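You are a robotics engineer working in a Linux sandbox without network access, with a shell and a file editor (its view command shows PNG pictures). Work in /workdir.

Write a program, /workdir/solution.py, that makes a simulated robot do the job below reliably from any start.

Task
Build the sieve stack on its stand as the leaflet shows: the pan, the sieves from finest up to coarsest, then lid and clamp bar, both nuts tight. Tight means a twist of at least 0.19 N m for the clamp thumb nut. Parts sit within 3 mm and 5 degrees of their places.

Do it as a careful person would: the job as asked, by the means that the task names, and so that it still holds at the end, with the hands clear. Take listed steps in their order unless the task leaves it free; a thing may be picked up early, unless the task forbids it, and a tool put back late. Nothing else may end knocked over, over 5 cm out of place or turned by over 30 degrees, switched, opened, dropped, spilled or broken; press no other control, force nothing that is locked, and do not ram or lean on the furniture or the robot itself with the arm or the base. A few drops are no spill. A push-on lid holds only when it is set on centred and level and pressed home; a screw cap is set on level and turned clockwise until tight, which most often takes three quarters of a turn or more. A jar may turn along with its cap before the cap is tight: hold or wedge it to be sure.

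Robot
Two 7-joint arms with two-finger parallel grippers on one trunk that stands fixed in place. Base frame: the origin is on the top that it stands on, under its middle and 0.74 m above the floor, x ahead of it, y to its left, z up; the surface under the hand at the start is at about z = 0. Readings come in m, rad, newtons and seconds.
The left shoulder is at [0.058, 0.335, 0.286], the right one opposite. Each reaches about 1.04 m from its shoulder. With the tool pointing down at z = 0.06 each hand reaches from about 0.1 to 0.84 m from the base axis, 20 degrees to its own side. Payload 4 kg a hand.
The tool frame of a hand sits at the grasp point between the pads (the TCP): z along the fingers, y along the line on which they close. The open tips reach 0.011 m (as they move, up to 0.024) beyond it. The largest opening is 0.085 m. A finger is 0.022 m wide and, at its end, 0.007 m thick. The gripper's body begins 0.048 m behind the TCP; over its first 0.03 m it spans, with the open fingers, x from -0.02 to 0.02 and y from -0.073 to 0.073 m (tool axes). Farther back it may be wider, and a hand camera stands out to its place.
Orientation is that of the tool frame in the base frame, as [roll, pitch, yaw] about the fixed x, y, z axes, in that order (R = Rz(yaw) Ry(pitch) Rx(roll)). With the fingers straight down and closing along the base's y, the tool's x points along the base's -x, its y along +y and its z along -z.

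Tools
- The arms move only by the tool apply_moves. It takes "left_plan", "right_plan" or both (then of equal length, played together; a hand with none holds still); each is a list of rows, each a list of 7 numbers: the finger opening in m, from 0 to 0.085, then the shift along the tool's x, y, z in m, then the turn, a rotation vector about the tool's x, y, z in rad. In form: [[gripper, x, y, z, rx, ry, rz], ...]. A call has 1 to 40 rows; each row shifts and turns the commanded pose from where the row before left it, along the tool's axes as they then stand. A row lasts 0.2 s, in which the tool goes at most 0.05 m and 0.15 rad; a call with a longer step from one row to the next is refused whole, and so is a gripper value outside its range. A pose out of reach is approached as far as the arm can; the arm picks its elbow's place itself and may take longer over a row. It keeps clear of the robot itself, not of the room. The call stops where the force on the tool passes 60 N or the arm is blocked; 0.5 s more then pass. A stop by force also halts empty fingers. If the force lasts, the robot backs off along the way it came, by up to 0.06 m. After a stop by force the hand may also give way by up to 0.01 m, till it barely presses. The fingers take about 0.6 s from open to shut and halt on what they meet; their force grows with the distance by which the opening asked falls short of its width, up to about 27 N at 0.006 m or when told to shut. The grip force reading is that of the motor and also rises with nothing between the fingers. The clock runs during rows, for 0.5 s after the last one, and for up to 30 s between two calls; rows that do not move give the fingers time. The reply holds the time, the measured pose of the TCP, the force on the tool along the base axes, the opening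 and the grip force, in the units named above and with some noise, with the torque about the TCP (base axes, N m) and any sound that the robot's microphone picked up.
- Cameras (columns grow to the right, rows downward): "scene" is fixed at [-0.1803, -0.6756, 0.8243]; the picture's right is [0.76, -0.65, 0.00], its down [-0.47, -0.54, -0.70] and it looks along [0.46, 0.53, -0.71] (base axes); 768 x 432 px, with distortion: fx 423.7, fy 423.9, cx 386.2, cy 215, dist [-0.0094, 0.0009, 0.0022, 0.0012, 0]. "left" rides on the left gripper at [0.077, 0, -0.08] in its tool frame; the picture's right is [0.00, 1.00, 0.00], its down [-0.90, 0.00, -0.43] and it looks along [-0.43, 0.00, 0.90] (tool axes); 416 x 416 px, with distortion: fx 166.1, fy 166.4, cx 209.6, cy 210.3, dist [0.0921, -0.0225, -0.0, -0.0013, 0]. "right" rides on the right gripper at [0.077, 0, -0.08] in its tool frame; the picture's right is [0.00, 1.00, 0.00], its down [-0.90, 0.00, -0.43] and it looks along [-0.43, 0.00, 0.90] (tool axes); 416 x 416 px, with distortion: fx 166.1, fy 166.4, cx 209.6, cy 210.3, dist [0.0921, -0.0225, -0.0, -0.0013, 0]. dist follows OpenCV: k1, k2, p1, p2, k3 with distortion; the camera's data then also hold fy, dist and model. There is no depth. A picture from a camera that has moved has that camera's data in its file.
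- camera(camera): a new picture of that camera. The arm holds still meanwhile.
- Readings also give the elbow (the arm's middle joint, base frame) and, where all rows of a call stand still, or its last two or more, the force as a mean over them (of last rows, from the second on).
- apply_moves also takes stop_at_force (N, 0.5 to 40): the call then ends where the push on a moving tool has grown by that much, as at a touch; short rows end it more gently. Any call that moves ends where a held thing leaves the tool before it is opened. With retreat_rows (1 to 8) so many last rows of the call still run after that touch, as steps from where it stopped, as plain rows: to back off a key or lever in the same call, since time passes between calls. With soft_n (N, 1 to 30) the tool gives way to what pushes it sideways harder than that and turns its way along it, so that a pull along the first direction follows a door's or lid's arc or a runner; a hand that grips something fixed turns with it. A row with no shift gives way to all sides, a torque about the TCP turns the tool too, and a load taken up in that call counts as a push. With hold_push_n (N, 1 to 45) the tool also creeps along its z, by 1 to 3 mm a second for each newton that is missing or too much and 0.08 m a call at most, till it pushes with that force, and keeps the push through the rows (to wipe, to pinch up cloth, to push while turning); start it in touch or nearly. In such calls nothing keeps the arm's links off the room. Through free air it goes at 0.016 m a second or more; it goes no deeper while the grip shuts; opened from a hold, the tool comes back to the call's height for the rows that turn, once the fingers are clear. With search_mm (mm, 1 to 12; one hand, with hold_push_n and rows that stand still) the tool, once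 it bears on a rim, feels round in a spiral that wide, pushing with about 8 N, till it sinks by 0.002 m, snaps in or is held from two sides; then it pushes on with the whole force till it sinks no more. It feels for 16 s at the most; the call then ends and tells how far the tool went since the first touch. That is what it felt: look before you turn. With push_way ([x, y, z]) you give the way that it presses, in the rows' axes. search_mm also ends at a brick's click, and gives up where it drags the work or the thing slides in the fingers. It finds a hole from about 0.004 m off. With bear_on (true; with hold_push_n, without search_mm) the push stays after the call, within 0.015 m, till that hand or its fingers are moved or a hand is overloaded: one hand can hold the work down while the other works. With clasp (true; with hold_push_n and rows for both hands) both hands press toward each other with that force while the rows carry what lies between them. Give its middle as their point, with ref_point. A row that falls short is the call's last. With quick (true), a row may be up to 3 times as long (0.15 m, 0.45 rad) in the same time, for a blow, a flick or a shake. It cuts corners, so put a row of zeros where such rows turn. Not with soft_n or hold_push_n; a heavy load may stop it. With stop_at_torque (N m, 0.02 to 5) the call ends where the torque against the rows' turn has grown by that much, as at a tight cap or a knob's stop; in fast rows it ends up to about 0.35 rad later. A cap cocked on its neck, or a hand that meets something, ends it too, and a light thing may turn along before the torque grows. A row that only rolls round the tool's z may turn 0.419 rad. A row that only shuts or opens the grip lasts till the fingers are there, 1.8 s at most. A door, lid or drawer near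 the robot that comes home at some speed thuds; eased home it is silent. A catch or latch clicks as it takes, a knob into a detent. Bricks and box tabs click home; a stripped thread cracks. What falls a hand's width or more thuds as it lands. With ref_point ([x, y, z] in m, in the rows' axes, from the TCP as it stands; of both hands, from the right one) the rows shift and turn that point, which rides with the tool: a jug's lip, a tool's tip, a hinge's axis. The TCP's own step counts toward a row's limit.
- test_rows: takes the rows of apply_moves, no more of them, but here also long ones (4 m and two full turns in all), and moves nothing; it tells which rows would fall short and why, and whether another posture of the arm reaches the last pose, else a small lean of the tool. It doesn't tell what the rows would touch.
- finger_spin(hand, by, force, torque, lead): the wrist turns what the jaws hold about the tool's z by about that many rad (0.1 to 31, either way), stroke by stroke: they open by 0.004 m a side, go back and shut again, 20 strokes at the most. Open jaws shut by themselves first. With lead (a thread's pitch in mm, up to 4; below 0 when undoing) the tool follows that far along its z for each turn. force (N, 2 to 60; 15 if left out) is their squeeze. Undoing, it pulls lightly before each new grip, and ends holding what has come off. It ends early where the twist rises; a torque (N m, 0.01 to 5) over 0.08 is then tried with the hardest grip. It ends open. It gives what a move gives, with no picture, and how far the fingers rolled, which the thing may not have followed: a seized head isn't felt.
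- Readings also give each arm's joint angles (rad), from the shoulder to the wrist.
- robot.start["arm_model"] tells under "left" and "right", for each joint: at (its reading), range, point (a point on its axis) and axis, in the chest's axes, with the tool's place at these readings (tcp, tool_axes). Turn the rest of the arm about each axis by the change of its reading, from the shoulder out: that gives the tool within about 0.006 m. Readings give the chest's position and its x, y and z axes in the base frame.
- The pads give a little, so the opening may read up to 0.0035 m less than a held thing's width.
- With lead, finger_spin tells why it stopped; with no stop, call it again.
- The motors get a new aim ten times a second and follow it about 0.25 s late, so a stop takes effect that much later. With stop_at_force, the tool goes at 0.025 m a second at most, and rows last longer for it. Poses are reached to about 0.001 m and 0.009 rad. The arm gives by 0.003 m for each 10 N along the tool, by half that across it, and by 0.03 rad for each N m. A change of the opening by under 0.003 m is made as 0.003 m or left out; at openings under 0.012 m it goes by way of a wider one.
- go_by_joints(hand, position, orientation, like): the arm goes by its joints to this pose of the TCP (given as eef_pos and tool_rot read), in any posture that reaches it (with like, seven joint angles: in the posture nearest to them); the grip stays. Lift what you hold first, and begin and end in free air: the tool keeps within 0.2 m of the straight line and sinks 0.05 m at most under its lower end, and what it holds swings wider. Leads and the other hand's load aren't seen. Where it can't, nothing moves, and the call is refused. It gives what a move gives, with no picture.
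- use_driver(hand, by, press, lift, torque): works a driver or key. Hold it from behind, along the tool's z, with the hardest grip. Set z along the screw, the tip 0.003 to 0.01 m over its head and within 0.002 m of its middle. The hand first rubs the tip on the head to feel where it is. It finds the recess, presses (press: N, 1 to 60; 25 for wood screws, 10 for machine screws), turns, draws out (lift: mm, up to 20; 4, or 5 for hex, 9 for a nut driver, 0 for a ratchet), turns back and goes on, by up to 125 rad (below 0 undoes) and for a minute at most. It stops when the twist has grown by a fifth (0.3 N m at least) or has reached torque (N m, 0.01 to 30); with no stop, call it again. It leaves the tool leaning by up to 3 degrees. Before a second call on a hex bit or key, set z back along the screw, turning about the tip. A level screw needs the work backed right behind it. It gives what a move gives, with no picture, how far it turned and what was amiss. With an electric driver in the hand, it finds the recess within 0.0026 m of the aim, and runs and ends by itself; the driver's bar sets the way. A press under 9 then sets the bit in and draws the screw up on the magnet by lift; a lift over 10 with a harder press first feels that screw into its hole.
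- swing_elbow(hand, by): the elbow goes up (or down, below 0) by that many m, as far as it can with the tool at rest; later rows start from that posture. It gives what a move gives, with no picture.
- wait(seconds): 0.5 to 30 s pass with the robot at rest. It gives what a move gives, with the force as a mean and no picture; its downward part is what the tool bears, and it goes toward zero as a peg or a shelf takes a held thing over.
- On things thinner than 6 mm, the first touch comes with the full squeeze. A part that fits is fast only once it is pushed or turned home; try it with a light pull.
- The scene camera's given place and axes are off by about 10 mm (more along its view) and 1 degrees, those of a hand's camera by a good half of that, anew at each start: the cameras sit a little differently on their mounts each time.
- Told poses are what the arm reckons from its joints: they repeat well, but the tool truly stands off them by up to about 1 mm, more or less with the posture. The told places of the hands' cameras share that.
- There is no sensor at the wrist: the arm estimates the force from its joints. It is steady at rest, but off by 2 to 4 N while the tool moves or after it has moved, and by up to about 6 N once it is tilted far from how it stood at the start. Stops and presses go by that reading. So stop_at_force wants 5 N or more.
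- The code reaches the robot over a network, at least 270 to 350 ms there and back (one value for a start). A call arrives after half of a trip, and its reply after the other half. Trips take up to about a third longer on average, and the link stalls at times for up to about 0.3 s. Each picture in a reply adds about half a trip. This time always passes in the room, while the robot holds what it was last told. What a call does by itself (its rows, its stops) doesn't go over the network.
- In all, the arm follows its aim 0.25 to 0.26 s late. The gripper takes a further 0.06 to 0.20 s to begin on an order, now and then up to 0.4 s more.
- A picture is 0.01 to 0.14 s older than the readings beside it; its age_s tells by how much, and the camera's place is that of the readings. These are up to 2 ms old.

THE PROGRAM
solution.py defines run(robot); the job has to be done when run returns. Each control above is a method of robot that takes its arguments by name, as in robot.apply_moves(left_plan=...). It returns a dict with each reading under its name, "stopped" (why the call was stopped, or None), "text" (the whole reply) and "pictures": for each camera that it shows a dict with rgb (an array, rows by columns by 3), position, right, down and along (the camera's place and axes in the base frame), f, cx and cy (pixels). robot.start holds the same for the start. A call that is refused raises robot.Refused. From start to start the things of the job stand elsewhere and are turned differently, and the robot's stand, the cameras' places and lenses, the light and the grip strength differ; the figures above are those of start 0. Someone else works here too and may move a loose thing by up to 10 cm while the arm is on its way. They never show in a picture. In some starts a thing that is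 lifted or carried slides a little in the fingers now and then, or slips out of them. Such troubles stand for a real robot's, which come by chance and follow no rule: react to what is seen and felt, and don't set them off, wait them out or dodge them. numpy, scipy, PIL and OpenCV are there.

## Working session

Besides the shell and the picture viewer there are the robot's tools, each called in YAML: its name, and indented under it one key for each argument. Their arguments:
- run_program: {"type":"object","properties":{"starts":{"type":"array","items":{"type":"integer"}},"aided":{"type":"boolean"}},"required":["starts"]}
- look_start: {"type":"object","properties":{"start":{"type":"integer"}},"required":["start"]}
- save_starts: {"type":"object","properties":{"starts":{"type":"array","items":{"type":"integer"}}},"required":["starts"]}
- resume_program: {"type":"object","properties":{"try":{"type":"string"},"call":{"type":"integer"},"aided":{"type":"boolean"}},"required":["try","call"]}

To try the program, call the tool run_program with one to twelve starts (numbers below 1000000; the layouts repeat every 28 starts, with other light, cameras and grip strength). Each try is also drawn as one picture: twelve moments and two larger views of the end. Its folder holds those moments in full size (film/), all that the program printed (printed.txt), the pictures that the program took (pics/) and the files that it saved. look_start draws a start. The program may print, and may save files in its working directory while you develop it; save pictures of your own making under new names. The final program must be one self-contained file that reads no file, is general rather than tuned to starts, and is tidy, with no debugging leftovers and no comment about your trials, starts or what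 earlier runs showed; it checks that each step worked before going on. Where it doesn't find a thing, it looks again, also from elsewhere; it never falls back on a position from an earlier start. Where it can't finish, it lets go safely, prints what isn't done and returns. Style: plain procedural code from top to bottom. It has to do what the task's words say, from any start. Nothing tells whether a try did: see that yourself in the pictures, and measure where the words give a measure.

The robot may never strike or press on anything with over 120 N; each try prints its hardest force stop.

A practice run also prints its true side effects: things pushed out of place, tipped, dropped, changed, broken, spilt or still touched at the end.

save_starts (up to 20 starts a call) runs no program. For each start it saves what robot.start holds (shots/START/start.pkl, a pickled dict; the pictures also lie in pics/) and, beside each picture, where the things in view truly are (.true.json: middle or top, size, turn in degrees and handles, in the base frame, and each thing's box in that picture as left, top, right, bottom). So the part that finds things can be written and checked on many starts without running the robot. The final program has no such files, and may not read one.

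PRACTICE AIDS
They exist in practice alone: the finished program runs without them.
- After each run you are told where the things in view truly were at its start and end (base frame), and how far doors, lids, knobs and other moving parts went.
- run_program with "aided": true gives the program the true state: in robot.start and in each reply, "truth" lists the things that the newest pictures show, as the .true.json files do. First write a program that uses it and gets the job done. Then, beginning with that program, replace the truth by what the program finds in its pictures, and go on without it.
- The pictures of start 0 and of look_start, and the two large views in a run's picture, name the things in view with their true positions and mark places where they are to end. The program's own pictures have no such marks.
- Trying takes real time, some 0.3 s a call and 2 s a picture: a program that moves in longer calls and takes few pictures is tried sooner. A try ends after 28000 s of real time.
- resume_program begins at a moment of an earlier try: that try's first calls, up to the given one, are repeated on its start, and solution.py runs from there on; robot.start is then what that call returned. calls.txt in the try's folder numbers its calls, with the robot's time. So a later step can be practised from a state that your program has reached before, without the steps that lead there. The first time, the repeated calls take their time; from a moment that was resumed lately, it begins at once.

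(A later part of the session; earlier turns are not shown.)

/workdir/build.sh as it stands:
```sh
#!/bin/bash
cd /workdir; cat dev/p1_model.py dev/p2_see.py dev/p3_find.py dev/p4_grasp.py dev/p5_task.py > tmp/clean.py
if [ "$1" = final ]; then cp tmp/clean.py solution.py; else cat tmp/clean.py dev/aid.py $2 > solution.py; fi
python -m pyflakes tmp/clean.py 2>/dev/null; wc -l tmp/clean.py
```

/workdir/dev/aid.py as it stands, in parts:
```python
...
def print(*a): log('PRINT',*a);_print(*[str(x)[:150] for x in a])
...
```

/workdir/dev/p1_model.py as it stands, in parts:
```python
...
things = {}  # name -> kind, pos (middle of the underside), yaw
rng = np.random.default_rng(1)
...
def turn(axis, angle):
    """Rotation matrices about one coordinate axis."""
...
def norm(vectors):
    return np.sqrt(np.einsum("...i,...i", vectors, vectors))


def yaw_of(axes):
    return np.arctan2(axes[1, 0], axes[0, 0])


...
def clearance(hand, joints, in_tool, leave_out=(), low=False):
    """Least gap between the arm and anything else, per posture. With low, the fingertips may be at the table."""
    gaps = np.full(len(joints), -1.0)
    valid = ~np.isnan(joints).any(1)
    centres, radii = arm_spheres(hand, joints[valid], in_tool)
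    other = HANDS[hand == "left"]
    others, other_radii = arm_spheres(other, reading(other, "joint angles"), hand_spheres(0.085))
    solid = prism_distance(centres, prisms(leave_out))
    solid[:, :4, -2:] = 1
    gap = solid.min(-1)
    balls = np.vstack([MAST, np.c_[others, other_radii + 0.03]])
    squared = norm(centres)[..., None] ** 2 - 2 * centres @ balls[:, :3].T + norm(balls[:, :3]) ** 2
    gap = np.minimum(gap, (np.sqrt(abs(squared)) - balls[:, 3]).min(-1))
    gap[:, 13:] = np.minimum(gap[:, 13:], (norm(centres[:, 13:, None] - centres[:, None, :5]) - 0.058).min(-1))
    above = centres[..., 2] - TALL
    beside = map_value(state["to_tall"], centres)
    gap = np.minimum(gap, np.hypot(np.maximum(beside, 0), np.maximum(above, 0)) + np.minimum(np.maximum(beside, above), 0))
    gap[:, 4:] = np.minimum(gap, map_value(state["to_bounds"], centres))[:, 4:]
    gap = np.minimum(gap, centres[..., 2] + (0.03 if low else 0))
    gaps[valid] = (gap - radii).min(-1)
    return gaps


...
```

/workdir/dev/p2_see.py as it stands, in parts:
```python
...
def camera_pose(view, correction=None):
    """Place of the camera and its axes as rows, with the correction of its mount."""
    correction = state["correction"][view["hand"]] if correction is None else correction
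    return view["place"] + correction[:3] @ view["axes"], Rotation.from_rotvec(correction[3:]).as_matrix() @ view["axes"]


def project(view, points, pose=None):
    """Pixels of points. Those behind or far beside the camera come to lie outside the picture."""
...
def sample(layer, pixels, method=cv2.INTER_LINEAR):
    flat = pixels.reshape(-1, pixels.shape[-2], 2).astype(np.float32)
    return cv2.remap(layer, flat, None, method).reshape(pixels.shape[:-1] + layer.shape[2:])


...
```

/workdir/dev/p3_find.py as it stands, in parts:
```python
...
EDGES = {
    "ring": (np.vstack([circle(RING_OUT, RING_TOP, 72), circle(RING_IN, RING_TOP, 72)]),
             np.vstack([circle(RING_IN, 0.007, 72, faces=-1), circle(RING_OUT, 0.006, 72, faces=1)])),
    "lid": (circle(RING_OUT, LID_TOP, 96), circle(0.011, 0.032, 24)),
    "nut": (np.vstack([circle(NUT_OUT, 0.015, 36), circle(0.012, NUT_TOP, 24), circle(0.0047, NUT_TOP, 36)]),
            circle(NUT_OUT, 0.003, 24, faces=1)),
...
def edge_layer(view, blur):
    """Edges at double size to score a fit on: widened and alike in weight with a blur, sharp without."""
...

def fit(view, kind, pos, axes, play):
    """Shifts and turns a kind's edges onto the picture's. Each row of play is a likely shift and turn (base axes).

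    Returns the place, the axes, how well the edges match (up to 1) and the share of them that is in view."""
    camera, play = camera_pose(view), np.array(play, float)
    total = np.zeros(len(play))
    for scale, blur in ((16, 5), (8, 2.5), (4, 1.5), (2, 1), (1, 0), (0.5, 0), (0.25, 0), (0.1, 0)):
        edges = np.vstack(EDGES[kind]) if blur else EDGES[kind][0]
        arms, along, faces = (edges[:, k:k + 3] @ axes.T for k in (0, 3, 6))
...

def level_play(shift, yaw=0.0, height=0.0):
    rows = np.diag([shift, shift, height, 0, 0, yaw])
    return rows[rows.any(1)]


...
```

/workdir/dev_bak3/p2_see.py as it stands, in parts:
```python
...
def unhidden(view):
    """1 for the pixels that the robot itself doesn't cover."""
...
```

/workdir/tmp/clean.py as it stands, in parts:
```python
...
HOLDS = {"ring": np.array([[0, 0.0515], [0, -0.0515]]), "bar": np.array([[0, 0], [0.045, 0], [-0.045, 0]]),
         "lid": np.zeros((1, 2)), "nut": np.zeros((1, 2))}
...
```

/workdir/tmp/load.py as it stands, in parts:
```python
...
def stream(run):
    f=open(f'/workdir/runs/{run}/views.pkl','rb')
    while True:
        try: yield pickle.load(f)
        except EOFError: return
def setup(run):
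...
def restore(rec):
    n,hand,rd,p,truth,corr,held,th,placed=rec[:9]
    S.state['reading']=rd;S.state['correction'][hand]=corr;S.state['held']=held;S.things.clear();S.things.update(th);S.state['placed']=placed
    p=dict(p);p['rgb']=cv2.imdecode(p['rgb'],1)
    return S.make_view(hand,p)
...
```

```bash
cd /workdir && python - <<'EOF'
p='dev/p3_find.py';s=open(p).read()
a=s.index('def fit(view');b=s.index('def level_play(')
new='''def edges_in_view(view, edges, pos, axes):
    """For the edge points that face the camera: their arms from pos, pixels, normals' angles, and which are unhidden."""
    camera = camera_pose(view)
    arms, along, faces = (edges[:, k:k + 3] @ axes.T for k in (0, 3, 6))
    keep = np.einsum("ij,ij->i", faces, camera[0] - pos - arms) >= 0
    arms, along = arms[keep], along[keep]
    pixels = project(view, pos + arms, camera)
    tangent = project(view, pos + arms + 1e-4 * along, camera) - pixels
    seen = sample(view["range"], pixels, cv2.INTER_NEAREST) > norm(pos + arms - camera[0])
    return arms, pixels, np.arctan2(tangent[:, 0], -tangent[:, 1]), seen


def edge_score(view, blur, pixels, angle, seen):
    """Mean strength of the picture's edges along each set of pixels."""
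    wanted = (np.c_[np.cos(2 * angle), np.sin(2 * angle)] * seen[:, None] / max(seen.sum(), 1)).astype(np.float32)
    return sample(edge_layer(view, blur), 2 * pixels + 0.5).reshape(-1, wanted.size) @ wanted.ravel()


def match_at(view, kind, pos, axes):
    """How well a kind's edges match the picture's (up to 1), and the share of them that is in view."""
    _, pixels, angle, seen = edges_in_view(view, EDGES[kind][0], pos, axes)
    return float(edge_score(view, 1, pixels, angle, seen)[0]) * (seen.mean() > 0.15), seen.mean()


def fit(view, kind, pos, axes, play):
    """Shifts and turns a kind's edges onto the picture's. Each row of play is a likely shift and turn (base axes).

    Returns the place, the axes, how well the edges match and the share of them that is in view."""
    play = np.array(play, float)
    total = np.zeros(len(play))
    for scale, blur in ((16, 5), (8, 2.5), (4, 1.5), (2, 1), (1, 0), (0.5, 0), (0.25, 0), (0.1, 0)):
        arms, pixels, angle, seen = edges_in_view(view, np.vstack(EDGES[kind]) if blur else EDGES[kind][0], pos, axes)
        if seen.mean() < 0.15:
            break
        shifts = 100 * (project(view, pos + arms + 0.01 * (play[:, None, :3] + np.cross(play[:, None, 3:], arms))) - pixels)
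        across = (shifts[..., 0] * np.cos(angle) + shifts[..., 1] * np.sin(angle))[:, seen]
        spread = np.linalg.cholesky(np.linalg.inv(across @ across.T / seen.sum() / (0.6 * scale) ** 2 + np.eye(len(play))))
        trials = rng.normal(size=((400 if blur else 80) * len(play), len(play))) @ spread.T
        trials[0] = 0
        moved = pixels + (trials @ shifts.reshape(len(play), -1)).reshape(len(trials), -1, 2)
        step = trials[np.argmax(edge_score(view, blur, moved, angle, seen) - 0.003 * norm(total + trials) ** 2)]
        total += step
        pos, axes = pos + step @ play[:, :3], Rotation.from_rotvec(step @ play[:, 3:]).as_matrix() @ axes
    return pos, axes, *match_at(view, kind, pos, axes)


'''
s=s[:a]+new+s[b:]
open(p,'w').write(s)
p='dev/p1_model.py';s=open(p).read()
s=s.replace("centres[..., 2] + (0.03 if low else 0))","centres[..., 2] + (0.03 if low else -0.02))")
open(p,'w').write(s)
EOF
./build.sh dev; cd tmp; cat > b2.py <<'EOF'
from load import *
import glob,sys
from scipy.spatial.transform import Rotation as Ro
H={'ring':.0135,'lid':.016,'nut':.008,'bar':.006}
def hand_fit(view,kind,offset,axes,P):
    pos,rot=view['tool'];across=np.cross(rot[:,1],S.UP)
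    arm=rot@(offset-[0,0,.017])
    shifts=[P[0]*S.UP,P[1]*across]
    turns=[P[2]*rot[:,1],P[3]*across]
    play=[[*s,0,0,0] for s in shifts]+[[*np.cross(t,arm),*t] for t in turns]
    part,ax,m,_=S.fit(view,kind,pos+rot@offset,rot@axes,play)
    return (part-pos)@rot,rot.T@ax,m
rows=[]
for d in sorted(sum([glob.glob('../runs/'+p) for p in sys.argv[1:]],[])):
    run=d.split('/')[-1];setup(run);prevrec=None;cur=None
    for rec in stream(run):
        call,hand,rd,p,truth,corr,held,th,placed=rec[:9]
        if not held or held['hand']!=hand or not truth: cur=None;prevrec=rec;continue
        kind=held['kind'];key={'ring':('sieve','pan')}.get(kind,(kind,))
        def true_off(view,truth,c):
            pos,R=view['tool'];T=[t for t in truth if t['name'].split()[-1] in key]
            if not T: return None,None
            t=min(T,key=lambda t:S.norm(np.array(t['centre'])-pos-R@c));return (np.array(t['centre'])-pos)@R,t['tilt']
        if cur is None:
            v0=restore(prevrec);pos,R=v0['tool'];thing=S.things[held['name']]
            mid=thing['pos']+R[:,1]*(S.HOLDS[kind][held['hold']][1]-(thing['pos']-pos)@R[:,1])
            A=S.turn(2,S.yaw_of(R) if kind=='bar' else 0)
            part,A,m,_=S.fit(v0,kind,mid,A,[[*(.001*np.cross(R[:,1],S.UP)),0,0,0]])
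            off,ax=(part-pos)@R,R.T@A;c=off+ax[:,2]*H[kind]
            t0,_=true_off(v0,prevrec[4],c)
            P=(.003,.001,.04,.01)
            so,sa,m2=hand_fit(v0,kind,off,ax,P)
            cur=dict(off=off,ax=ax,so=so,sa=sa,t0=t0,c=c)
            print(run,call,held['name'],'lean',held['lean'],'GRIP err',((c-t0)*1000).round(1),f'm {m:.2f} {m2:.2f} seen-off',((so+sa[:,2]*H[kind]-c)*1000).round(1))
        v=restore(rec);pos,R=v['tool'];t,tilt=true_off(v,truth,cur['c'])
        if t is None: continue
        m0=S.match_at(v,kind,pos+R@cur['off'],R@cur['ax'])[0]
        m1=S.match_at(v,kind,pos+R@cur['so'],R@cur['sa'])[0]
        o,a,m=hand_fit(v,kind,cur['off'],cur['ax'],P)
        print(f"      {call} true {((t-cur['t0'])*1000).round(1)} tilt {tilt} fit {((o+a[:,2]*H[kind]-cur['c'])*1000).round(1)} r {Ro.from_matrix(a@cur['ax'].T).as_rotvec().round(3)} m {m0:.2f} {m1:.2f} {m:.2f}")
        rows.append((run,call,kind,held['lean'],(t-cur['t0'])*1000,(o+a[:,2]*H[kind]-cur['c'])*1000,(cur['so']+cur['sa'][:,2]*H[kind]-cur['c'])*1000,Ro.from_matrix(a@cur['ax'].T).as_rotvec(),Ro.from_matrix(cur['sa']@cur['ax'].T).as_rotvec(),m0,m1,m,tilt))
        prevrec=rec
pickle.dump(rows,open('b2.pkl','wb'))
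EOF
time python b2.py '014_*' > b2.txt; grep GRIP b2.txt | cut -c5-140 | head -90
```

```text
1463 tmp/clean.py
start0 104 pan lean 0.0 GRIP err [0.6 0.4 0.5] m 0.85 0.89 seen-off [-0.1 -0.   0.3]
start0 138 purple lean 0.0 GRIP err [0.3 0.9 0.5] m 0.92 0.92 seen-off [ 0.  0. -0.]
start0 175 yellow lean 0.0 GRIP err [-0.4  0.5  0.5] m 0.97 0.97 seen-off [-0.   0.  -0.1]
start0 200 blue lean 0.0 GRIP err [ 0.1 -0.1  0.5] m 0.91 0.92 seen-off [ 0.2  0.  -0.4]
start0 231 orange lean -0.4 GRIP err [ 0.6 -0.6  0.3] m 0.92 0.94 seen-off [-0.  -0.   0.8]
start0 267 black lean 0.0 GRIP err [0.2 1.  0.5] m 0.80 0.83 seen-off [-0.2  0.   0.4]
start0 303 green lean -0.4 GRIP err [0.7 0.2 1.3] m 0.55 0.88 seen-off [ 0.5 -0.2 -1.5]
start1 82 pan lean 0.6 GRIP err [-1.8 -0.  -0.7] m 0.69 0.78 seen-off [-0.4 -0.   0.6]
start1 117 purple lean 0.0 GRIP err [-0.4 -0.5  0.5] m 0.92 0.94 seen-off [ 0.2  0.  -0.3]
start1 151 yellow lean 0.2 GRIP err [-0.8  1.   0.3] m 0.97 0.97 seen-off [ 0.1  0.  -0.4]
start1 190 blue lean 0.2 GRIP err [-0.4  0.6  0.4] m 0.90 0.91 seen-off [ 0.1 -0.1 -0.1]
start1 224 orange lean 0.0 GRIP err [-0.9  0.7  0.5] m 0.93 0.95 seen-off [ 0.4  0.  -0.6]
start1 258 black lean 0.0 GRIP err [-0.5  0.6  0.5] m 0.89 0.89 seen-off [-0.1 -0.  -0. ]
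start1 291 green lean 0.0 GRIP err [-0.4  0.3  0.5] m 0.80 0.81 seen-off [ 0.1  0.1 -0.8]
start1 327 white lean 0.0 GRIP err [-0.8  0.2  0.5] m 0.89 0.92 seen-off [-0.3  0.1  0.4]
start1 361 red lean 0.0 GRIP err [-0.1  0.3  0.5] m 0.91 0.92 seen-off [ 0.2  0.  -0.5]
start1 454 lid lean -0.2 GRIP err [ 1.   0.5 -0.2] m 0.97 0.97 seen-off [-0.1 -0.1  0.1]
start1 489 lid lean 0.0 GRIP err [-0.6  0.7  0. ] m 0.84 0.89 seen-off [-0.2 -0.1  0.5]
start1 514 lid lean 0.0 GRIP err [ 0.1  0.  -0. ] m 0.81 0.86 seen-off [-0.3 -0.   0.4]
start1 546 bar lean 0.0 GRIP err [-0.2 -0.6 -0. ] m 0.92 0.96 seen-off [-0.   0.1 -0.9]
start1 576 first nut lean -0.4 GRIP err [-1.4 -0.2  0.6] m 0.79 0.79 seen-off [-0.2  0.   0.1]
start1 600 first nut lean 0.4 GRIP err [-1.4  0.5 -0.6] m 0.61 0.61 seen-off [ 0.1  0.1 -0.1]
start1 623 first nut lean -0.4 GRIP err [-0.3 -0.3  0.1] m 0.64 0.64 seen-off [-0.4  0.   0.8]
start1 647 first nut lean 0.4 GRIP err [-1.1  1.1 -0.5] m 0.61 0.61 seen-off [-0.5  0.   0.6]
start1 794 first nut lean -0.4 GRIP err [-1.2  0.5  0.5] m 0.88 0.89 seen-off [-0.7  0.1  0.9]
start1 817 first nut lean 0.4 GRIP err [-0.5  0.9 -0.2] m 0.63 0.63 seen-off [-1.2 -0.   2. ]
start1 840 first nut lean -0.4 GRIP err [ 0.1  0.5 -0. ] m 0.68 0.65 seen-off [-0.7  0.1  1. ]
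start1 864 first nut lean 0.4 GRIP err [-0.1  0.3 -0. ] m 0.58 0.63 seen-off [ 1.2 -0.  -0.4]
start14 96 pan lean 0.0 GRIP err [-0.2 -0.1  0.5] m 0.86 0.89 seen-off [-0.2 -0.   0.4]
start14 131 purple lean 0.0 GRIP err [0.4 1.5 0.5] m 0.89 0.89 seen-off [-0.1 -0.   0.2]
start14 167 yellow lean 0.0 GRIP err [2.  0.7 0.5] m 0.92 0.93 seen-off [-0.2  0.   0.5]
start14 205 blue lean 0.8 GRIP err [-1.   2.4  1.1] m 0.69 0.88 seen-off [ 0.5 -0.2 -1.8]
start14 229 blue lean 0.0 GRIP err [0.7 1.1 0.5] m 0.86 0.89 seen-off [-0.4  0.   0.6]
start14 267 orange lean 0.0 GRIP err [0.6 0.9 0.5] m 0.95 0.95 seen-off [-0.2  0.   0.1]
start14 303 black lean 0.0 GRIP err [ 0.8 -0.1  0.5] m 0.89 0.88 seen-off [-0.   0.   0.3]
start14 321 black lean 0.0 GRIP err [ 1.3 -0.   0.5] m 0.75 0.76 seen-off [0.1 0.  0.2]
start14 348 green lean 0.0 GRIP err [-0.  -0.7  0.5] m 0.83 0.84 seen-off [-0.1 -0.   0.4]
start14 378 white lean 0.0 GRIP err [ 0.1 -0.7  0.5] m 0.88 0.90 seen-off [-0.1  0.   0.4]
start14 413 red lean 0.0 GRIP err [ 0.4 -0.2  0.5] m 0.89 0.90 seen-off [-0.2 -0.   0.3]
start14 452 lid lean 0.0 GRIP err [ 1.4 -0.1  0. ] m 0.97 0.97 seen-off [-0.1 -0.   0.5]
start14 492 bar lean 0.0 GRIP err [-0.3 -0.2 -0. ] m 0.98 0.98 seen-off [ 0.3  0.  -0.4]
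start14 519 bar lean 0.0 GRIP err [0.9 0.2 0. ] m 0.96 0.96 seen-off [ 0.1  0.  -0.5]
start14 548 first nut lean -0.4 GRIP err [-0.3 -0.4  0.1] m 0.93 0.93 seen-off [-0.4  0.   0.5]
start14 576 second nut lean -0.4 GRIP err [-0.  -0.6  0. ] m 0.89 0.88 seen-off [-0.4  0.   0.7]
start19 100 pan lean 0.0 GRIP err [1.6 0.3 0.5] m 0.75 0.90 seen-off [ 0.1  0.  -0.7]
start19 133 purple lean 0.0 GRIP err [ 0.4 -0.1  0.5] m 0.80 0.92 seen-off [ 0.4 -0.  -0.8]
start19 171 yellow lean 0.0 GRIP err [0.3 1.6 0.5] m 0.97 0.96 seen-off [ 0.   0.  -0.4]
start19 206 blue lean 0.0 GRIP err [ 0.4 -0.6  0.5] m 0.70 0.93 seen-off [ 0.4 -0.  -1.3]
start19 235 orange lean 0.0 GRIP err [-0.2 -0.4  0.5] m 0.94 0.95 seen-off [-0.3  0.   0.3]
start19 271 black lean 0.2 GRIP err [-0.5 -0.3  0.4] m 0.51 0.91 seen-off [ 1.1  0.1 -2. ]
start19 301 green lean -0.4 GRIP err [ 1.4  0.9 -0.1] m 0.83 0.86 seen-off [0.  0.1 0.4]
start19 339 white lean 0.0 GRIP err [1.  0.5 0.5] m 0.73 0.97 seen-off [ 0.2  0.  -1.2]
start19 376 red lean 0.0 GRIP err [1.4 0.1 0.5] m 0.85 0.89 seen-off [ 0.6  0.  -1. ]
start19 419 lid lean 0.4 GRIP err [0.2 0.1 0.1] m 0.93 0.97 seen-off [ 0.4 -0.1 -1.1]
start19 453 lid lean 0.0 GRIP err [ 0.   0.1 -0. ] m 0.97 0.97 seen-off [ 0.1 -0.  -0.5]
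start19 484 bar lean 0.0 GRIP err [ 1.6 -0.2  0. ] m 0.96 0.99 seen-off [-0.1  0.  -1.1]
start19 512 first nut lean -0.4 GRIP err [-0.9  0.1  1.4] m 0.80 0.81 seen-off [-0.5  0.   0.8]
start19 534 first nut lean -0.4 GRIP err [-0.2 -0.3  0.1] m 0.77 0.80 seen-off [-1.2  0.   1.8]
start19 555 first nut lean -0.4 GRIP err [-0.1 -0.   0.1] m 0.77 0.77 seen-off [-1.8  0.   2.4]
start19 576 first nut lean -0.4 GRIP err [ 0.   0.8 -0. ] m 0.74 0.80 seen-off [-2.1  0.1  3.1]
start19 598 first nut lean -0.4 GRIP err [ 0.1  0.3 -0.1] m 0.77 0.78 seen-off [-1.   0.   1.3]
start19 620 first nut lean -0.4 GRIP err [-0.3  0.4  0.1] m 0.78 0.78 seen-off [-1.1  0.   1.5]
start19 642 first nut lean -0.4 GRIP err [-0.  0.  0.] m 0.73 0.77 seen-off [-1.4  0.   2. ]
start19 664 first nut lean -0.4 GRIP err [-0.1  0.4  0. ] m 0.77 0.79 seen-off [-1.4 -0.   2. ]
start2 101 pan lean 0.0 GRIP err [ 0.7 -0.2  0.5] m 0.80 0.83 seen-off [-0.   0.  -0.6]
start2 134 purple lean 0.0 GRIP err [0.  0.5 0.5] m 0.89 0.89 seen-off [-0.   0.  -0.3]
start2 170 yellow lean 0.0 GRIP err [0.1 0.3 0.5] m 0.96 0.96 seen-off [ 0.   0.  -0.3]
start2 203 blue lean 0.0 GRIP err [-0.2 -0.4  0.5] m 0.91 0.91 seen-off [ 0.   0.  -0.2]
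start2 240 orange lean -0.4 GRIP err [-0.4 -0.8  0.7] m 0.82 0.93 seen-off [ 0.4  0.2 -0.8]
start2 278 black lean 0.4 GRIP err [-0.2 -0.5  1.5] m 0.62 0.86 seen-off [-0.1  0.2 -1.4]
start2 313 green lean -0.2 GRIP err [ 0.1 -0.3  1.5] m 0.60 0.84 seen-off [ 0.   0.2 -1.3]
start2 336 green lean 0.0 GRIP err [-0.2  0.2  0.5] m 0.69 0.73 seen-off [-0.3  0.  -0.3]
start2 359 green lean 0.0 GRIP err [ 0.2 -0.5  0.5] m 0.69 0.74 seen-off [-0.2 -0.  -0.7]
start2 382 green lean 0.0 GRIP err [-0.2  0.1  0.5] m 0.85 0.85 seen-off [-0.   0.  -0.4]
start2 406 green lean 0.0 GRIP err [-0.6 -0.6  0.5] m 0.64 0.67 seen-off [-0.2  0.  -0.4]
start2 429 green lean 0.0 GRIP err [-0.3  0.1  0.5] m 0.83 0.83 seen-off [-0.1 -0.  -0.3]
start2 452 green lean 0.0 GRIP err [0.  0.4 0.5] m 0.67 0.71 seen-off [-0.2  0.1  0.2]
start2 485 white lean 0.0 GRIP err [0.1 0.1 0.5] m 0.94 0.95 seen-off [-0.1  0.  -0.4]
start2 516 red lean 0.0 GRIP err [ 0.1 -0.2  0.5] m 0.90 0.92 seen-off [-0.   0.  -0.3]
start2 551 lid lean 0.4 GRIP err [ 0.2 -0.2  0.1] m 0.97 0.97 seen-off [ 0.4 -0.  -0.1]
start2 593 bar lean 0.0 GRIP err [-0.1  0.1 -0. ] m 0.97 0.98 seen-off [-0.2 -0.  -1.3]
start2 622 first nut lean -0.4 GRIP err [-1.3 -0.1  0.6] m 0.86 0.89 seen-off [-0.5  0.1  0.5]
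start2 654 second nut lean -0.4 GRIP err [-1.3 -0.2  0.5] m 0.87 0.87 seen-off [-0.3  0.   0.4]
start7 106 pan lean 0.2 GRIP err [-0.2 -0.1  1.5] m 0.71 0.94 seen-off [-0.2 -0.2 -1.2]
start7 141 purple lean 0.0 GRIP err [ 0.4 -1.   0.5] m 0.92 0.92 seen-off [ 0.1  0.  -0.1]
start7 174 yellow lean 0.0 GRIP err [ 0.5 -0.4  0.5] m 0.95 0.95 seen-off [ 0.   0.  -0.2]
start7 205 blue lean -0.4 GRIP err [ 0.  -0.3  0.5] m 0.93 0.93 seen-off [ 0.2 -0.1  0. ]
start7 241 orange lean 0.0 GRIP err [-0.6  0.   0.5] m 0.96 0.96 seen-off [-0.1  0.  -0. ]
start7 274 black lean 0.0 GRIP err [-0.1 -0.3  0.5] m 0.83 0.85 seen-off [-0.2 -0.   0.4]
start7 310 green lean 0.0 GRIP err [-0.4 -0.2  0.5] m 0.84 0.86 seen-off [-0.4  0.1  0.5]
real	1m2.629s
user	1m57.150s
sys	0m4.372s
```

```bash
cd /workdir/tmp; cat > b3.py <<'EOF'
import pickle,numpy as np
np.set_printoptions(precision=3,suppress=True,linewidth=170)
rows=pickle.load(open('b2.pkl','rb'))
for kind in ('ring','lid','bar','nut'):
    R=[r for r in rows if r[2]==kind]
    T=np.array([r[4] for r in R]);F=np.array([r[5] for r in R]);S0=np.array([r[6] for r in R]);rot=np.array([r[7] for r in R]);r0=np.array([r[8] for r in R]);m=np.array([r[9:12] for r in R])
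    still=np.linalg.norm(T,axis=1)<1.8
    print(kind,len(R),still.sum())
    print(' true  mean',T[still].mean(0),'sd',T[still].std(0))
    print(' fit   mean',F[still].mean(0),'sd',F[still].std(0),'max',abs(F[still]).max(0))
    print(' fit-true sd',(F-T)[still].std(0),' fit-seen-true',(F-S0-T)[still].mean(0),(F-S0-T)[still].std(0))
    print(' rot mean',rot[still].mean(0),'sd',rot[still].std(0),'max',abs(rot[still]).max(0),'rot-seen sd',(rot-r0)[still].std(0))
    print(' m0 pct',np.percentile(m[still,0],[0,5,50]),'m1',np.percentile(m[still,1],[0,5,50]),'m',np.percentile(m[still,2],[0,5,50]),'gain',np.percentile(m[still,2]-m[still,:2].max(1),[50,90,97,100]))
    last=None
    for r,s in zip(R,still):
        if not s and (last is None or r[1]-last[1]>9 or r[0]!=last[0] or np.linalg.norm(r[4]-last[4])>1.5 or np.linalg.norm(r[5]-last[5])>1.5):
            print('    ',r[0][4:],r[1],'lean',r[3],'true',r[4].round(1),'fit',r[5].round(1),'seen',r[6].round(1),'rot',r[7],'m',np.round(r[9:12],2),'tilt',r[12]);last=r
EOF
python b3.py
```

```text
ring 435 376
 true  mean [0.051 0.182 0.468] sd [0.529 0.585 0.547]
 fit   mean [-0.002  0.002 -0.185] sd [0.285 0.091 0.874] max [1.202 0.285 3.413]
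 fit-true sd [0.559 0.598 0.681]  fit-seen-true [-0.094 -0.185 -0.374] [0.605 0.59  0.469]
 rot mean [-0.    -0.001 -0.   ] sd [0.011 0.005 0.004] max [0.031 0.03  0.013] rot-seen sd [0.008 0.007 0.002]
 m0 pct [0.397 0.479 0.851] m1 [0.501 0.658 0.864] m [0.573 0.8   0.893] gain [0.017 0.107 0.173 0.358]
     start0 144 lean 0.0 true [-0.4  1.5  1.1] fit [-0.   0.   0.2] seen [ 0.  0. -0.] rot [-0.003  0.003  0.   ] m [0.9  0.91 0.91] tilt 1
     start0 154 lean 0.0 true [0.4 1.7 0.9] fit [-0.1 -0.   0.1] seen [ 0.  0. -0.] rot [0.004 0.004 0.   ] m [0.89 0.89 0.89] tilt 0
     start1 82 lean 0.6 true [-2.1  1.  -0.2] fit [-0.3 -0.1  1.4] seen [-0.4 -0.   0.6] rot [ 0.009 -0.018  0.006] m [0.66 0.78 0.87] tilt 0
     start1 93 lean 0.6 true [ 0.3  0.4 -2.8] fit [ 1.1 -0.3 -3. ] seen [-0.4 -0.   0.6] rot [0.026 0.007 0.019] m [0.49 0.42 0.87] tilt 4
     start1 97 lean 0.6 true [-0.1 -0.4 -4.7] fit [ 1.2 -0.4 -5.2] seen [-0.4 -0.   0.6] rot [ 0.039 -0.041  0.029] m [0.46 0.43 0.86] tilt 2
     start1 99 lean 0.6 true [ 0.4  0.1 -8. ] fit [-2.8 -0.2  3.5] seen [-0.4 -0.   0.6] rot [-0.005  0.065 -0.005] m [0.51 0.53 0.64] tilt 4
     start1 155 lean 0.2 true [-0.3  1.9  0.4] fit [ 0.4  0.  -0.4] seen [ 0.1  0.  -0.4] rot [-0.003 -0.001 -0.001] m [0.91 0.9  0.9 ] tilt 0
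     start1 190 lean 0.2 true [-0.   0.8  2.5] fit [ 0.3 -0.1  2.2] seen [ 0.1 -0.1 -0.1] rot [0.008 0.015 0.002] m [0.57 0.58 0.85] tilt 1
     start1 236 lean 0.0 true [-0.7  0.4  3.8] fit [-0.   0.   3.5] seen [ 0.4  0.  -0.6] rot [-0.008 -0.011 -0.   ] m [0.36 0.33 0.88] tilt 0
     start14 96 lean 0.0 true [-1.5 -0.6  1.2] fit [-0.4 -0.   0.7] seen [-0.2 -0.   0.4] rot [ 0. -0.  0.] m [0.78 0.83 0.86] tilt 0
     start14 106 lean 0.0 true [-2.2  0.3  1.4] fit [-0.3 -0.   1.2] seen [-0.2 -0.   0.4] rot [ 0.009  0.002 -0.   ] m [0.8  0.84 0.9 ] tilt 0
     start14 110 lean 0.0 true [-2.  -0.  -0.1] fit [-0.2 -0.1  0.9] seen [-0.2 -0.   0.4] rot [0.018 0.    0.   ] m [0.88 0.87 0.9 ] tilt 0
     start14 131 lean 0.0 true [-1.6  1.   0.1] fit [-0.   0.   0.3] seen [-0.1 -0.   0.2] rot [-0.006 -0.003  0.   ] m [0.87 0.89 0.9 ] tilt 0
     start14 147 lean 0.0 true [-1.4  1.5 -0.3] fit [ 0.1  0.  -0. ] seen [-0.1 -0.   0.2] rot [-0.001 -0.003  0.   ] m [0.88 0.88 0.89] tilt 0
     start14 209 lean 0.8 true [-1.   3.7 -1.1] fit [ 0.3 -0.2 -2. ] seen [ 0.5 -0.2 -1.8] rot [0.011 0.008 0.011] m [0.68 0.91 0.9 ] tilt 2
     start14 229 lean 0.0 true [-1.5  1.   0.9] fit [-0.2  0.   0.8] seen [-0.4  0.   0.6] rot [-0.008 -0.002  0.   ] m [0.78 0.85 0.87] tilt 0
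     start14 243 lean 0.0 true [-1.6  1.2  0.7] fit [-0.1  0.   0.7] seen [-0.4  0.   0.6] rot [-0.003  0.002  0.   ] m [0.79 0.83 0.86] tilt 0
     start14 267 lean 0.0 true [-1.2  0.4  1.4] fit [-0.3  0.   0.7] seen [-0.2  0.   0.1] rot [-0.008 -0.003 -0.   ] m [0.82 0.86 0.88] tilt 0
     start14 285 lean 0.0 true [-1.7  0.8  0.3] fit [-0.2  0.1  0.6] seen [-0.2  0.   0.1] rot [-0.009  0.005 -0.   ] m [0.84 0.86 0.9 ] tilt 0
     start14 352 lean 0.0 true [-0.9 -0.5  1.6] fit [-0.   0.   1.3] seen [-0.1 -0.   0.4] rot [-0.004  0.004 -0.   ] m [0.62 0.73 0.8 ] tilt 1
     start19 171 lean 0.0 true [-0.5  1.7  0.8] fit [ 0.1  0.  -0.4] seen [ 0.   0.  -0.4] rot [-0.005 -0.001 -0.   ] m [0.96 0.95 0.95] tilt 0
     start19 181 lean 0.0 true [-1.   1.5  1.4] fit [-0.   0.  -0.4] seen [ 0.   0.  -0.4] rot [-0.006 -0.003 -0.   ] m [0.97 0.97 0.97] tilt 0
     start19 239 lean 0.0 true [-0.9 -1.2  1.8] fit [-0.3 -0.   0.3] seen [-0.3  0.   0.3] rot [ 0.003 -0.004  0.   ] m [0.91 0.92 0.93] tilt 0
     start19 251 lean 0.0 true [-0.9 -1.4  1.1] fit [-0.3  0.   0.1] seen [-0.3  0.   0.3] rot [-0.    -0.006  0.   ] m [0.94 0.94 0.95] tilt 0
     start19 382 lean 0.0 true [ 1.1 -0.5  1.6] fit [ 0.3  0.  -0.2] seen [ 0.6  0.  -1. ] rot [-0.005  0.002  0.   ] m [0.93 0.87 0.93] tilt 1
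     start19 392 lean 0.0 true [0.9 0.2 1.6] fit [ 0.4  0.  -0.5] seen [ 0.6  0.  -1. ] rot [-0.002  0.004 -0.   ] m [0.88 0.89 0.89] tilt 0
     start2 341 lean 0.0 true [-0.2  0.8  1.6] fit [-0.3  0.   0.4] seen [-0.3  0.  -0.3] rot [-0.001 -0.008 -0.   ] m [0.72 0.66 0.74] tilt 0
     start7 151 lean 0.0 true [ 1.2 -1.2  1.1] fit [0.  0.  0.5] seen [ 0.1  0.  -0.1] rot [-0.006  0.004  0.   ] m [0.87 0.87 0.9 ] tilt 1
lid 45 45
 true  mean [ 0.351  0.016 -0.269] sd [0.578 0.368 0.4  ]
 fit   mean [ 0.12  -0.048 -0.102] sd [0.458 0.025 0.544] max [1.964 0.095 1.29 ]
 fit-true sd [0.793 0.369 0.513]  fit-seen-true [-0.304 -0.017  0.192] [0.725 0.368 0.468]
 rot mean [ 0.009 -0.005  0.001] sd [0.005 0.013 0.002] max [0.021 0.051 0.005] rot-seen sd [0.004 0.012 0.   ]
 m0 pct [0.713 0.747 0.874] m1 [0.741 0.752 0.89 ] m [0.764 0.781 0.894] gain [0.004 0.024 0.039 0.074]
bar 21 21
 true  mean [ 0.331 -0.083  0.158] sd [0.624 0.618 0.357]
 fit   mean [-0.027  0.015 -0.843] sd [0.133 0.023 0.365] max [0.328 0.06  1.312]
 fit-true sd [0.669 0.632 0.55 ]  fit-seen-true [-0.335  0.077 -0.106] [0.636 0.611 0.448]
 rot mean [-0.009 -0.004 -0.   ] sd [0.01  0.005 0.   ] max [0.028 0.011 0.   ] rot-seen sd [0.005 0.002 0.   ]
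 m0 pct [0.78  0.793 0.846] m1 [0.804 0.829 0.866] m [0.802 0.832 0.867] gain [0.002 0.007 0.01  0.014]
nut 174 172
 true  mean [ 0.196  0.162 -0.18 ] sd [0.468 0.557 0.429]
 fit   mean [ 0.682  0.029 -1.147] sd [1.214 0.032 1.642] max [3.612 0.157 3.782]
 fit-true sd [1.124 0.569 1.629]  fit-seen-true [ 0.518 -0.155 -1.358] [1.233 0.577 1.306]
 rot mean [-0.004  0.024 -0.   ] sd [0.005 0.022 0.003] max [0.024 0.063 0.01 ] rot-seen sd [0.006 0.042 0.003]
 m0 pct [0.313 0.492 0.703] m1 [0.339 0.488 0.702] m [0.679 0.694 0.76 ] gain [0.018 0.236 0.256 0.549]
     start1 581 lean -0.4 true [ 2.1 -0.3  3.6] fit [ 2.5 -0.   4.3] seen [-0.2  0.   0.1] rot [ 0.006  0.024 -0.003] m [0.22 0.22 0.71] tilt 1
     start1 628 lean -0.4 true [ 1.9 -0.8  3.1] fit [1.  0.1 4. ] seen [-0.4  0.   0.8] rot [-0.009  0.048  0.004] m [0.19 0.19 0.81] tilt 1
```

```bash
cd /workdir; grep -h "fit rests_at" runs/014_*/log.txt | python -c "
import sys,re,numpy as np
np.set_printoptions(precision=3,suppress=True)
D={}
for l in sys.stdin:
    m=re.search(r'rests_at (\w+) d \[(.*?)\] r \[(.*?)\] m (\S+) seen (\S+)(?: err \[(.*?)\])?',l)
    D.setdefault(m[1],[]).append([*map(float,m[2].split()),*map(float,m[3].split()),float(m[4]),float(m[5]),*map(float,(m[6] or '0 0 0').split())])
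for k,v in D.items():
    v=np.array(v);print(k,len(v));print(' min',v.min(0));print(' med',np.median(v,0));print(' max',v.max(0))
"; grep -h "fit find_top" runs/014_*/log.txt | cut -c14-130 | awk 'NR%3==0' | head -30;  grep -h "fit find_rod\|fit over_nut" runs/014_*/log.txt | cut -c14-130 | awk 'NR%2==0'| head -40; for s in 2 14; do sed -n '/DONE second nut/,$p' runs/014_start$s/log.txt | grep -c touch; done
```

```text
ring 52
 min [-2.7   -4.5   -1.1   -0.029 -0.013 -0.01   0.72   0.67  -1.1   -1.1
 -1.6  ]
 med [ 0.35   0.2    0.2   -0.001 -0.002  0.     0.88   0.735 -0.1    0.
 -0.25 ]
 max [2.4   2.    1.1   0.012 0.015 0.011 0.96  0.76  2.1   1.3   1.6  ]
lid 7
 min [-0.7   -1.1   -0.5   -0.007 -0.013 -0.005  0.78   0.72  -0.8   -0.9
 -0.5  ]
 med [ 0.    -0.2   -0.3    0.002  0.001  0.     0.9    0.77  -0.4   -0.3
 -0.3  ]
 max [0.3   0.3   1.1   0.024 0.011 0.005 0.97  0.79  1.3   0.7   1.1  ]
bar 4
 min [-0.3   -0.2   -1.    -0.007 -0.012 -0.004  0.74   0.75  -0.9   -0.7
 -0.   ]
 med [ 0.05   0.15  -0.15   0.004  0.003  0.001  0.765  0.765 -0.1    0.05
  0.85 ]
 max [0.4   0.5   0.4   0.01  0.008 0.001 0.8   0.78  0.3   0.8   1.4  ]
nut 4
 min [-1.8  -1.7  -0.9   0.    0.    0.    0.78  0.62 -1.6  -0.3  -0.9 ]
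 med [-1.15   0.35  -0.25   0.     0.     0.     0.795  0.995 -0.65   0.65
 -0.25 ]
 max [-0.8   1.8   0.2   0.    0.    0.    0.81  1.   -0.1   1.4   0.2 ]
   fit find_top ring d [0.1 0.3 0. ] r [0. 0. 0.] m 0.92 seen 1.00 err [ 0.   0.3 -0.5] tilt 0
   fit find_top ring d [ 0.3 -0.7  0. ] r [0. 0. 0.] m 0.97 seen 1.00 err [ 0.2  0.3 -0.5] tilt 0
   fit find_top ring d [ 1.3 -1.5  0. ] r [0. 0. 0.] m 0.84 seen 1.00 err [-0.6  0.2 -0.5] tilt 0
   fit find_top ring d [0.7 0.2 0. ] r [0. 0. 0.] m 0.96 seen 1.00 err [-0.2 -0.2 -0.5] tilt 0
   fit find_top ring d [0.7 0.3 0. ] r [0. 0. 0.] m 0.92 seen 1.00 err [-0.2 -0.  -0.5] tilt 0
   fit find_top lid d [-0.1 -0.7  0. ] r [0. 0. 0.] m 0.94 seen 1.00 err [-0.6 -1.   0. ] tilt 0
  fit find_top stand d [-1.1 -0.2  0. ] r [0.    0.    0.018] m 0.75 seen 1.00 err [ 0.8 -0.9 -0. ] tilt 0
   fit find_top ring d [-1.6 -3.5  0. ] r [0. 0. 0.] m 0.89 seen 1.00 err [ 0.2 -4.4 -0.5] tilt 0
   fit find_top ring d [ 3.  31.7  0. ] r [0. 0. 0.] m 0.23 seen 1.00 err [-55.2 -89.2  -0.5] tilt 0
   fit find_top ring d [-30.9 -69.2   0. ] r [0. 0. 0.] m 0.63 seen 1.00 err [-17.1 -40.1  53.5] tilt 0
   fit find_top ring d [15.5 29.   0. ] r [0. 0. 0.] m 0.13 seen 1.00 err [119.3  58.1  53.5] tilt 0
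   fit find_top ring d [-3.4 12.8  0. ] r [0. 0. 0.] m 0.22 seen 1.00 err [-61.6 -78.1  -0.5] tilt 0
   fit find_top ring d [-31.8  85.9   0. ] r [0. 0. 0.] m 0.89 seen 1.00 err [-0.  -5.  -0.5] tilt 0
   fit find_top ring d [16.  -0.5  0. ] r [0. 0. 0.] m 0.13 seen 1.00 err [119.8  58.6  53.5] tilt 0
   fit find_top ring d [ -3.4 -17.2   0. ] r [0. 0. 0.] m 0.22 seen 1.00 err [-61.6 -78.1  -0.5] tilt 0
   fit find_top ring d [-31.8  55.9   0. ] r [0. 0. 0.] m 0.89 seen 1.00 err [ 0.  -5.  -0.5] tilt 0
   fit find_top ring d [ 5.1 11.8  0. ] r [0. 0. 0.] m 0.20 seen 1.00 err [126.9 -49.1  -0.5] tilt 0
   fit find_top ring d [58.2 25.9  0. ] r [0. 0. 0.] m 0.89 seen 1.00 err [-0.  -5.  -0.5] tilt 0
   fit find_top ring d [-31.8  25.9   0. ] r [0. 0. 0.] m 0.89 seen 1.00 err [ 0.  -5.  -0.5] tilt 0
   fit find_top ring d [ 5.1 -6.1  0. ] r [0. 0. 0.] m 0.16 seen 1.00 err [126.9 -37.   -0.5] tilt 0
   fit find_top ring d [58.3 -4.   0. ] r [0. 0. 0.] m 0.89 seen 1.00 err [ 0.1 -4.9 -0.5] tilt 0
   fit find_top ring d [-31.8  -4.1   0. ] r [0. 0. 0.] m 0.89 seen 1.00 err [ 0.  -5.  -0.5] tilt 0
   fit find_top ring d [  8.7 -35.7   0. ] r [0. 0. 0.] m 0.17 seen 1.00 err [130.5 -36.6  -0.5] tilt 0
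   fit find_top ring d [-14.3  32.2   0. ] r [0. 0. 0.] m 0.46 seen 1.00 err [-72.5  61.2  -0.5] tilt 0
   fit find_top ring d [-31.8 -34.1   0. ] r [0. 0. 0.] m 0.89 seen 1.00 err [ 0.  -5.  -0.5] tilt 0
   fit find_top ring d [ 21.6 -27.9   0. ] r [0. 0. 0.] m 0.15 seen 1.00 err [143.4   1.2  -0.5] tilt 0
   fit find_top ring d [-14.3   2.2   0. ] r [0. 0. 0.] m 0.46 seen 1.00 err [-72.5  61.3  -0.5] tilt 0
   fit find_top ring d [-31.8 -64.1   0. ] r [0. 0. 0.] m 0.89 seen 1.00 err [-0.  -5.  -0.5] tilt 0
   fit find_top ring d [-48.2   8.2   0. ] r [0. 0. 0.] m 0.20 seen 1.00 err [73.5 67.3 -0.5] tilt 0
   fit find_top ring d [-14.3 -27.7   0. ] r [0. 0. 0.] m 0.46 seen 1.00 err [-72.5  61.4  -0.5] tilt 0
   fit find_rod rod d [ 1.5 -0.6  0. ] r [0. 0. 0.] m 0.95 seen 1.00 err [-1.2  0.   0. ] tilt 0
   fit find_rod rod d [-0.  -0.2  0. ] r [0. 0. 0.] m 0.82 seen 1.00 err [-1.2 -0.3  0. ] tilt 0
   fit find_rod rod d [-0. -0.  0.] r [0. 0. 0.] m 0.94 seen 1.00 err [-1.3 -0.3  0. ] tilt 0
   fit find_rod rod d [0.5 0.2 0. ] r [0. 0. 0.] m 0.86 seen 1.00 err [-0.8 -0.1  0. ] tilt 0
   fit find_rod rod d [0.5 0.1 0. ] r [0. 0. 0.] m 0.87 seen 1.00 err [-0.2 -0.2  0. ] tilt 0
   fit find_rod rod d [-0.6 -0.1  0. ] r [0. 0. 0.] m 0.91 seen 1.00 err [-0.8 -0.2  0. ] tilt 0
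   fit find_rod rod d [0.5 0.2 0. ] r [0. 0. 0.] m 0.89 seen 1.00 err [-0.4 -0.   0. ] tilt 0
   fit find_rod rod d [-1.1 -1.9  0. ] r [0. 0. 0.] m 0.41 seen 1.00 err [-1.2 -2.   0. ] tilt 0
   fit find_rod rod d [-3.5 -7.1  0. ] r [0. 0. 0.] m 0.64 seen 1.00 err [-3.6 -7.2  0. ] tilt 0
   fit find_rod rod d [-1.5 -0.7  0. ] r [0. 0. 0.] m 0.48 seen 1.00 err [-1.6 -0.8  0. ] tilt 0
   fit find_rod rod d [-3.5 -6.9  0. ] r [0. 0. 0.] m 0.66 seen 1.00 err [-3.6 -7.   0. ] tilt 0
   fit find_rod rod d [-0.9  2.   0. ] r [0. 0. 0.] m 0.93 seen 1.00 err [1.2 0.2 0. ] tilt 0
   fit find_rod rod d [-0. -0.  0.] r [0. 0. 0.] m 0.95 seen 1.00 err [1.  0.1 0. ] tilt 0
   fit find_rod rod d [0.  0.4 0. ] r [0. 0. 0.] m 0.72 seen 1.00 err [1.  0.5 0. ] tilt 0
   fit over_nut nut d [-0.4 -0.5  0. ] r [0. 0. 0.] m 0.86 seen 1.00 err [0.6 0.9 0. ] tilt 0
   fit over_nut nut d [-0.3  0.1  0. ] r [0. 0. 0.] m 0.82 seen 1.00 err [0.3 1.  0.4] tilt 0
   fit find_rod rod d [-0.9 -0.1  0. ] r [0. 0. 0.] m 0.86 seen 1.00 err [0.1 0.6 0. ] tilt 0
   fit find_rod rod d [0.4 0.5 0. ] r [0. 0. 0.] m 0.91 seen 1.00 err [0.5 1.2 0. ] tilt 0
   fit find_rod rod d [-0.3  0.5  0. ] r [0. 0. 0.] m 0.93 seen 1.00 err [0.2 1.5 0. ] tilt 0
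   fit find_rod rod d [ 0.1 -1.2  0. ] r [0. 0. 0.] m 0.84 seen 1.00 err [1.6 0.4 0. ] tilt 0
   fit find_rod rod d [ 0.1 -0.9  0. ] r [0. 0. 0.] m 0.82 seen 1.00 err [1.7 0.6 0. ] tilt 0
   fit find_rod rod d [ 0.2 -1.   0. ] r [0. 0. 0.] m 0.83 seen 1.00 err [1.7 0.5 0. ] tilt 0
   fit find_rod rod d [ 0.1 -1.1  0. ] r [0. 0. 0.] m 0.88 seen 1.00 err [1.7 0.5 0. ] tilt 0
   fit find_rod rod d [3.4 0.6 0. ] r [0. 0. 0.] m 0.90 seen 1.00 err [-0.6  0.5  0. ] tilt 0
   fit find_rod rod d [0.4 0.2 0. ] r [0. 0. 0.] m 0.95 seen 1.00 err [-0.1  0.7  0. ] tilt 0
   fit find_rod rod d [-0.1 -0.4  0. ] r [0. 0. 0.] m 0.82 seen 1.00 err [-0.2 -0.8  0. ] tilt 0
   fit over_nut nut d [-0.   0.3  0. ] r [0. 0. 0.] m 0.94 seen 1.00 err [-0.5 -0.1  0. ] tilt 0
   fit over_nut nut d [-0.7  0.4  0. ] r [0. 0. 0.] m 0.91 seen 1.00 err [-1.2  0.3  0.3] tilt 0
   fit find_rod rod d [2.  0.4 0. ] r [0. 0. 0.] m 0.67 seen 1.00 err [1.  0.2 0. ] tilt 0
   fit find_rod rod d [-0.8 -0.2  0. ] r [0. 0. 0.] m 0.64 seen 1.00 err [-0.5  0.   0. ] tilt 0
   fit find_rod rod d [-0.3  0.1  0. ] r [0. 0. 0.] m 0.66 seen 1.00 err [-0.7  0.1  0. ] tilt 0
   fit find_rod rod d [ 1.6 -0.2  0. ] r [0. 0. 0.] m 0.64 seen 1.00 err [ 0.9 -0.   0. ] tilt 0
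   fit find_rod rod d [1. 0. 0.] r [0. 0. 0.] m 0.62 seen 1.00 err [ 1.2 -0.1  0. ] tilt 0
   fit find_rod rod d [0.2 0.1 0. ] r [0. 0. 0.] m 0.77 seen 1.00 err [0.7 0.  0. ] tilt 0
   fit find_rod rod d [ 1.4 -0.   0. ] r [0. 0. 0.] m 0.58 seen 1.00 err [ 1.5 -0.   0. ] tilt 0
0
0
```

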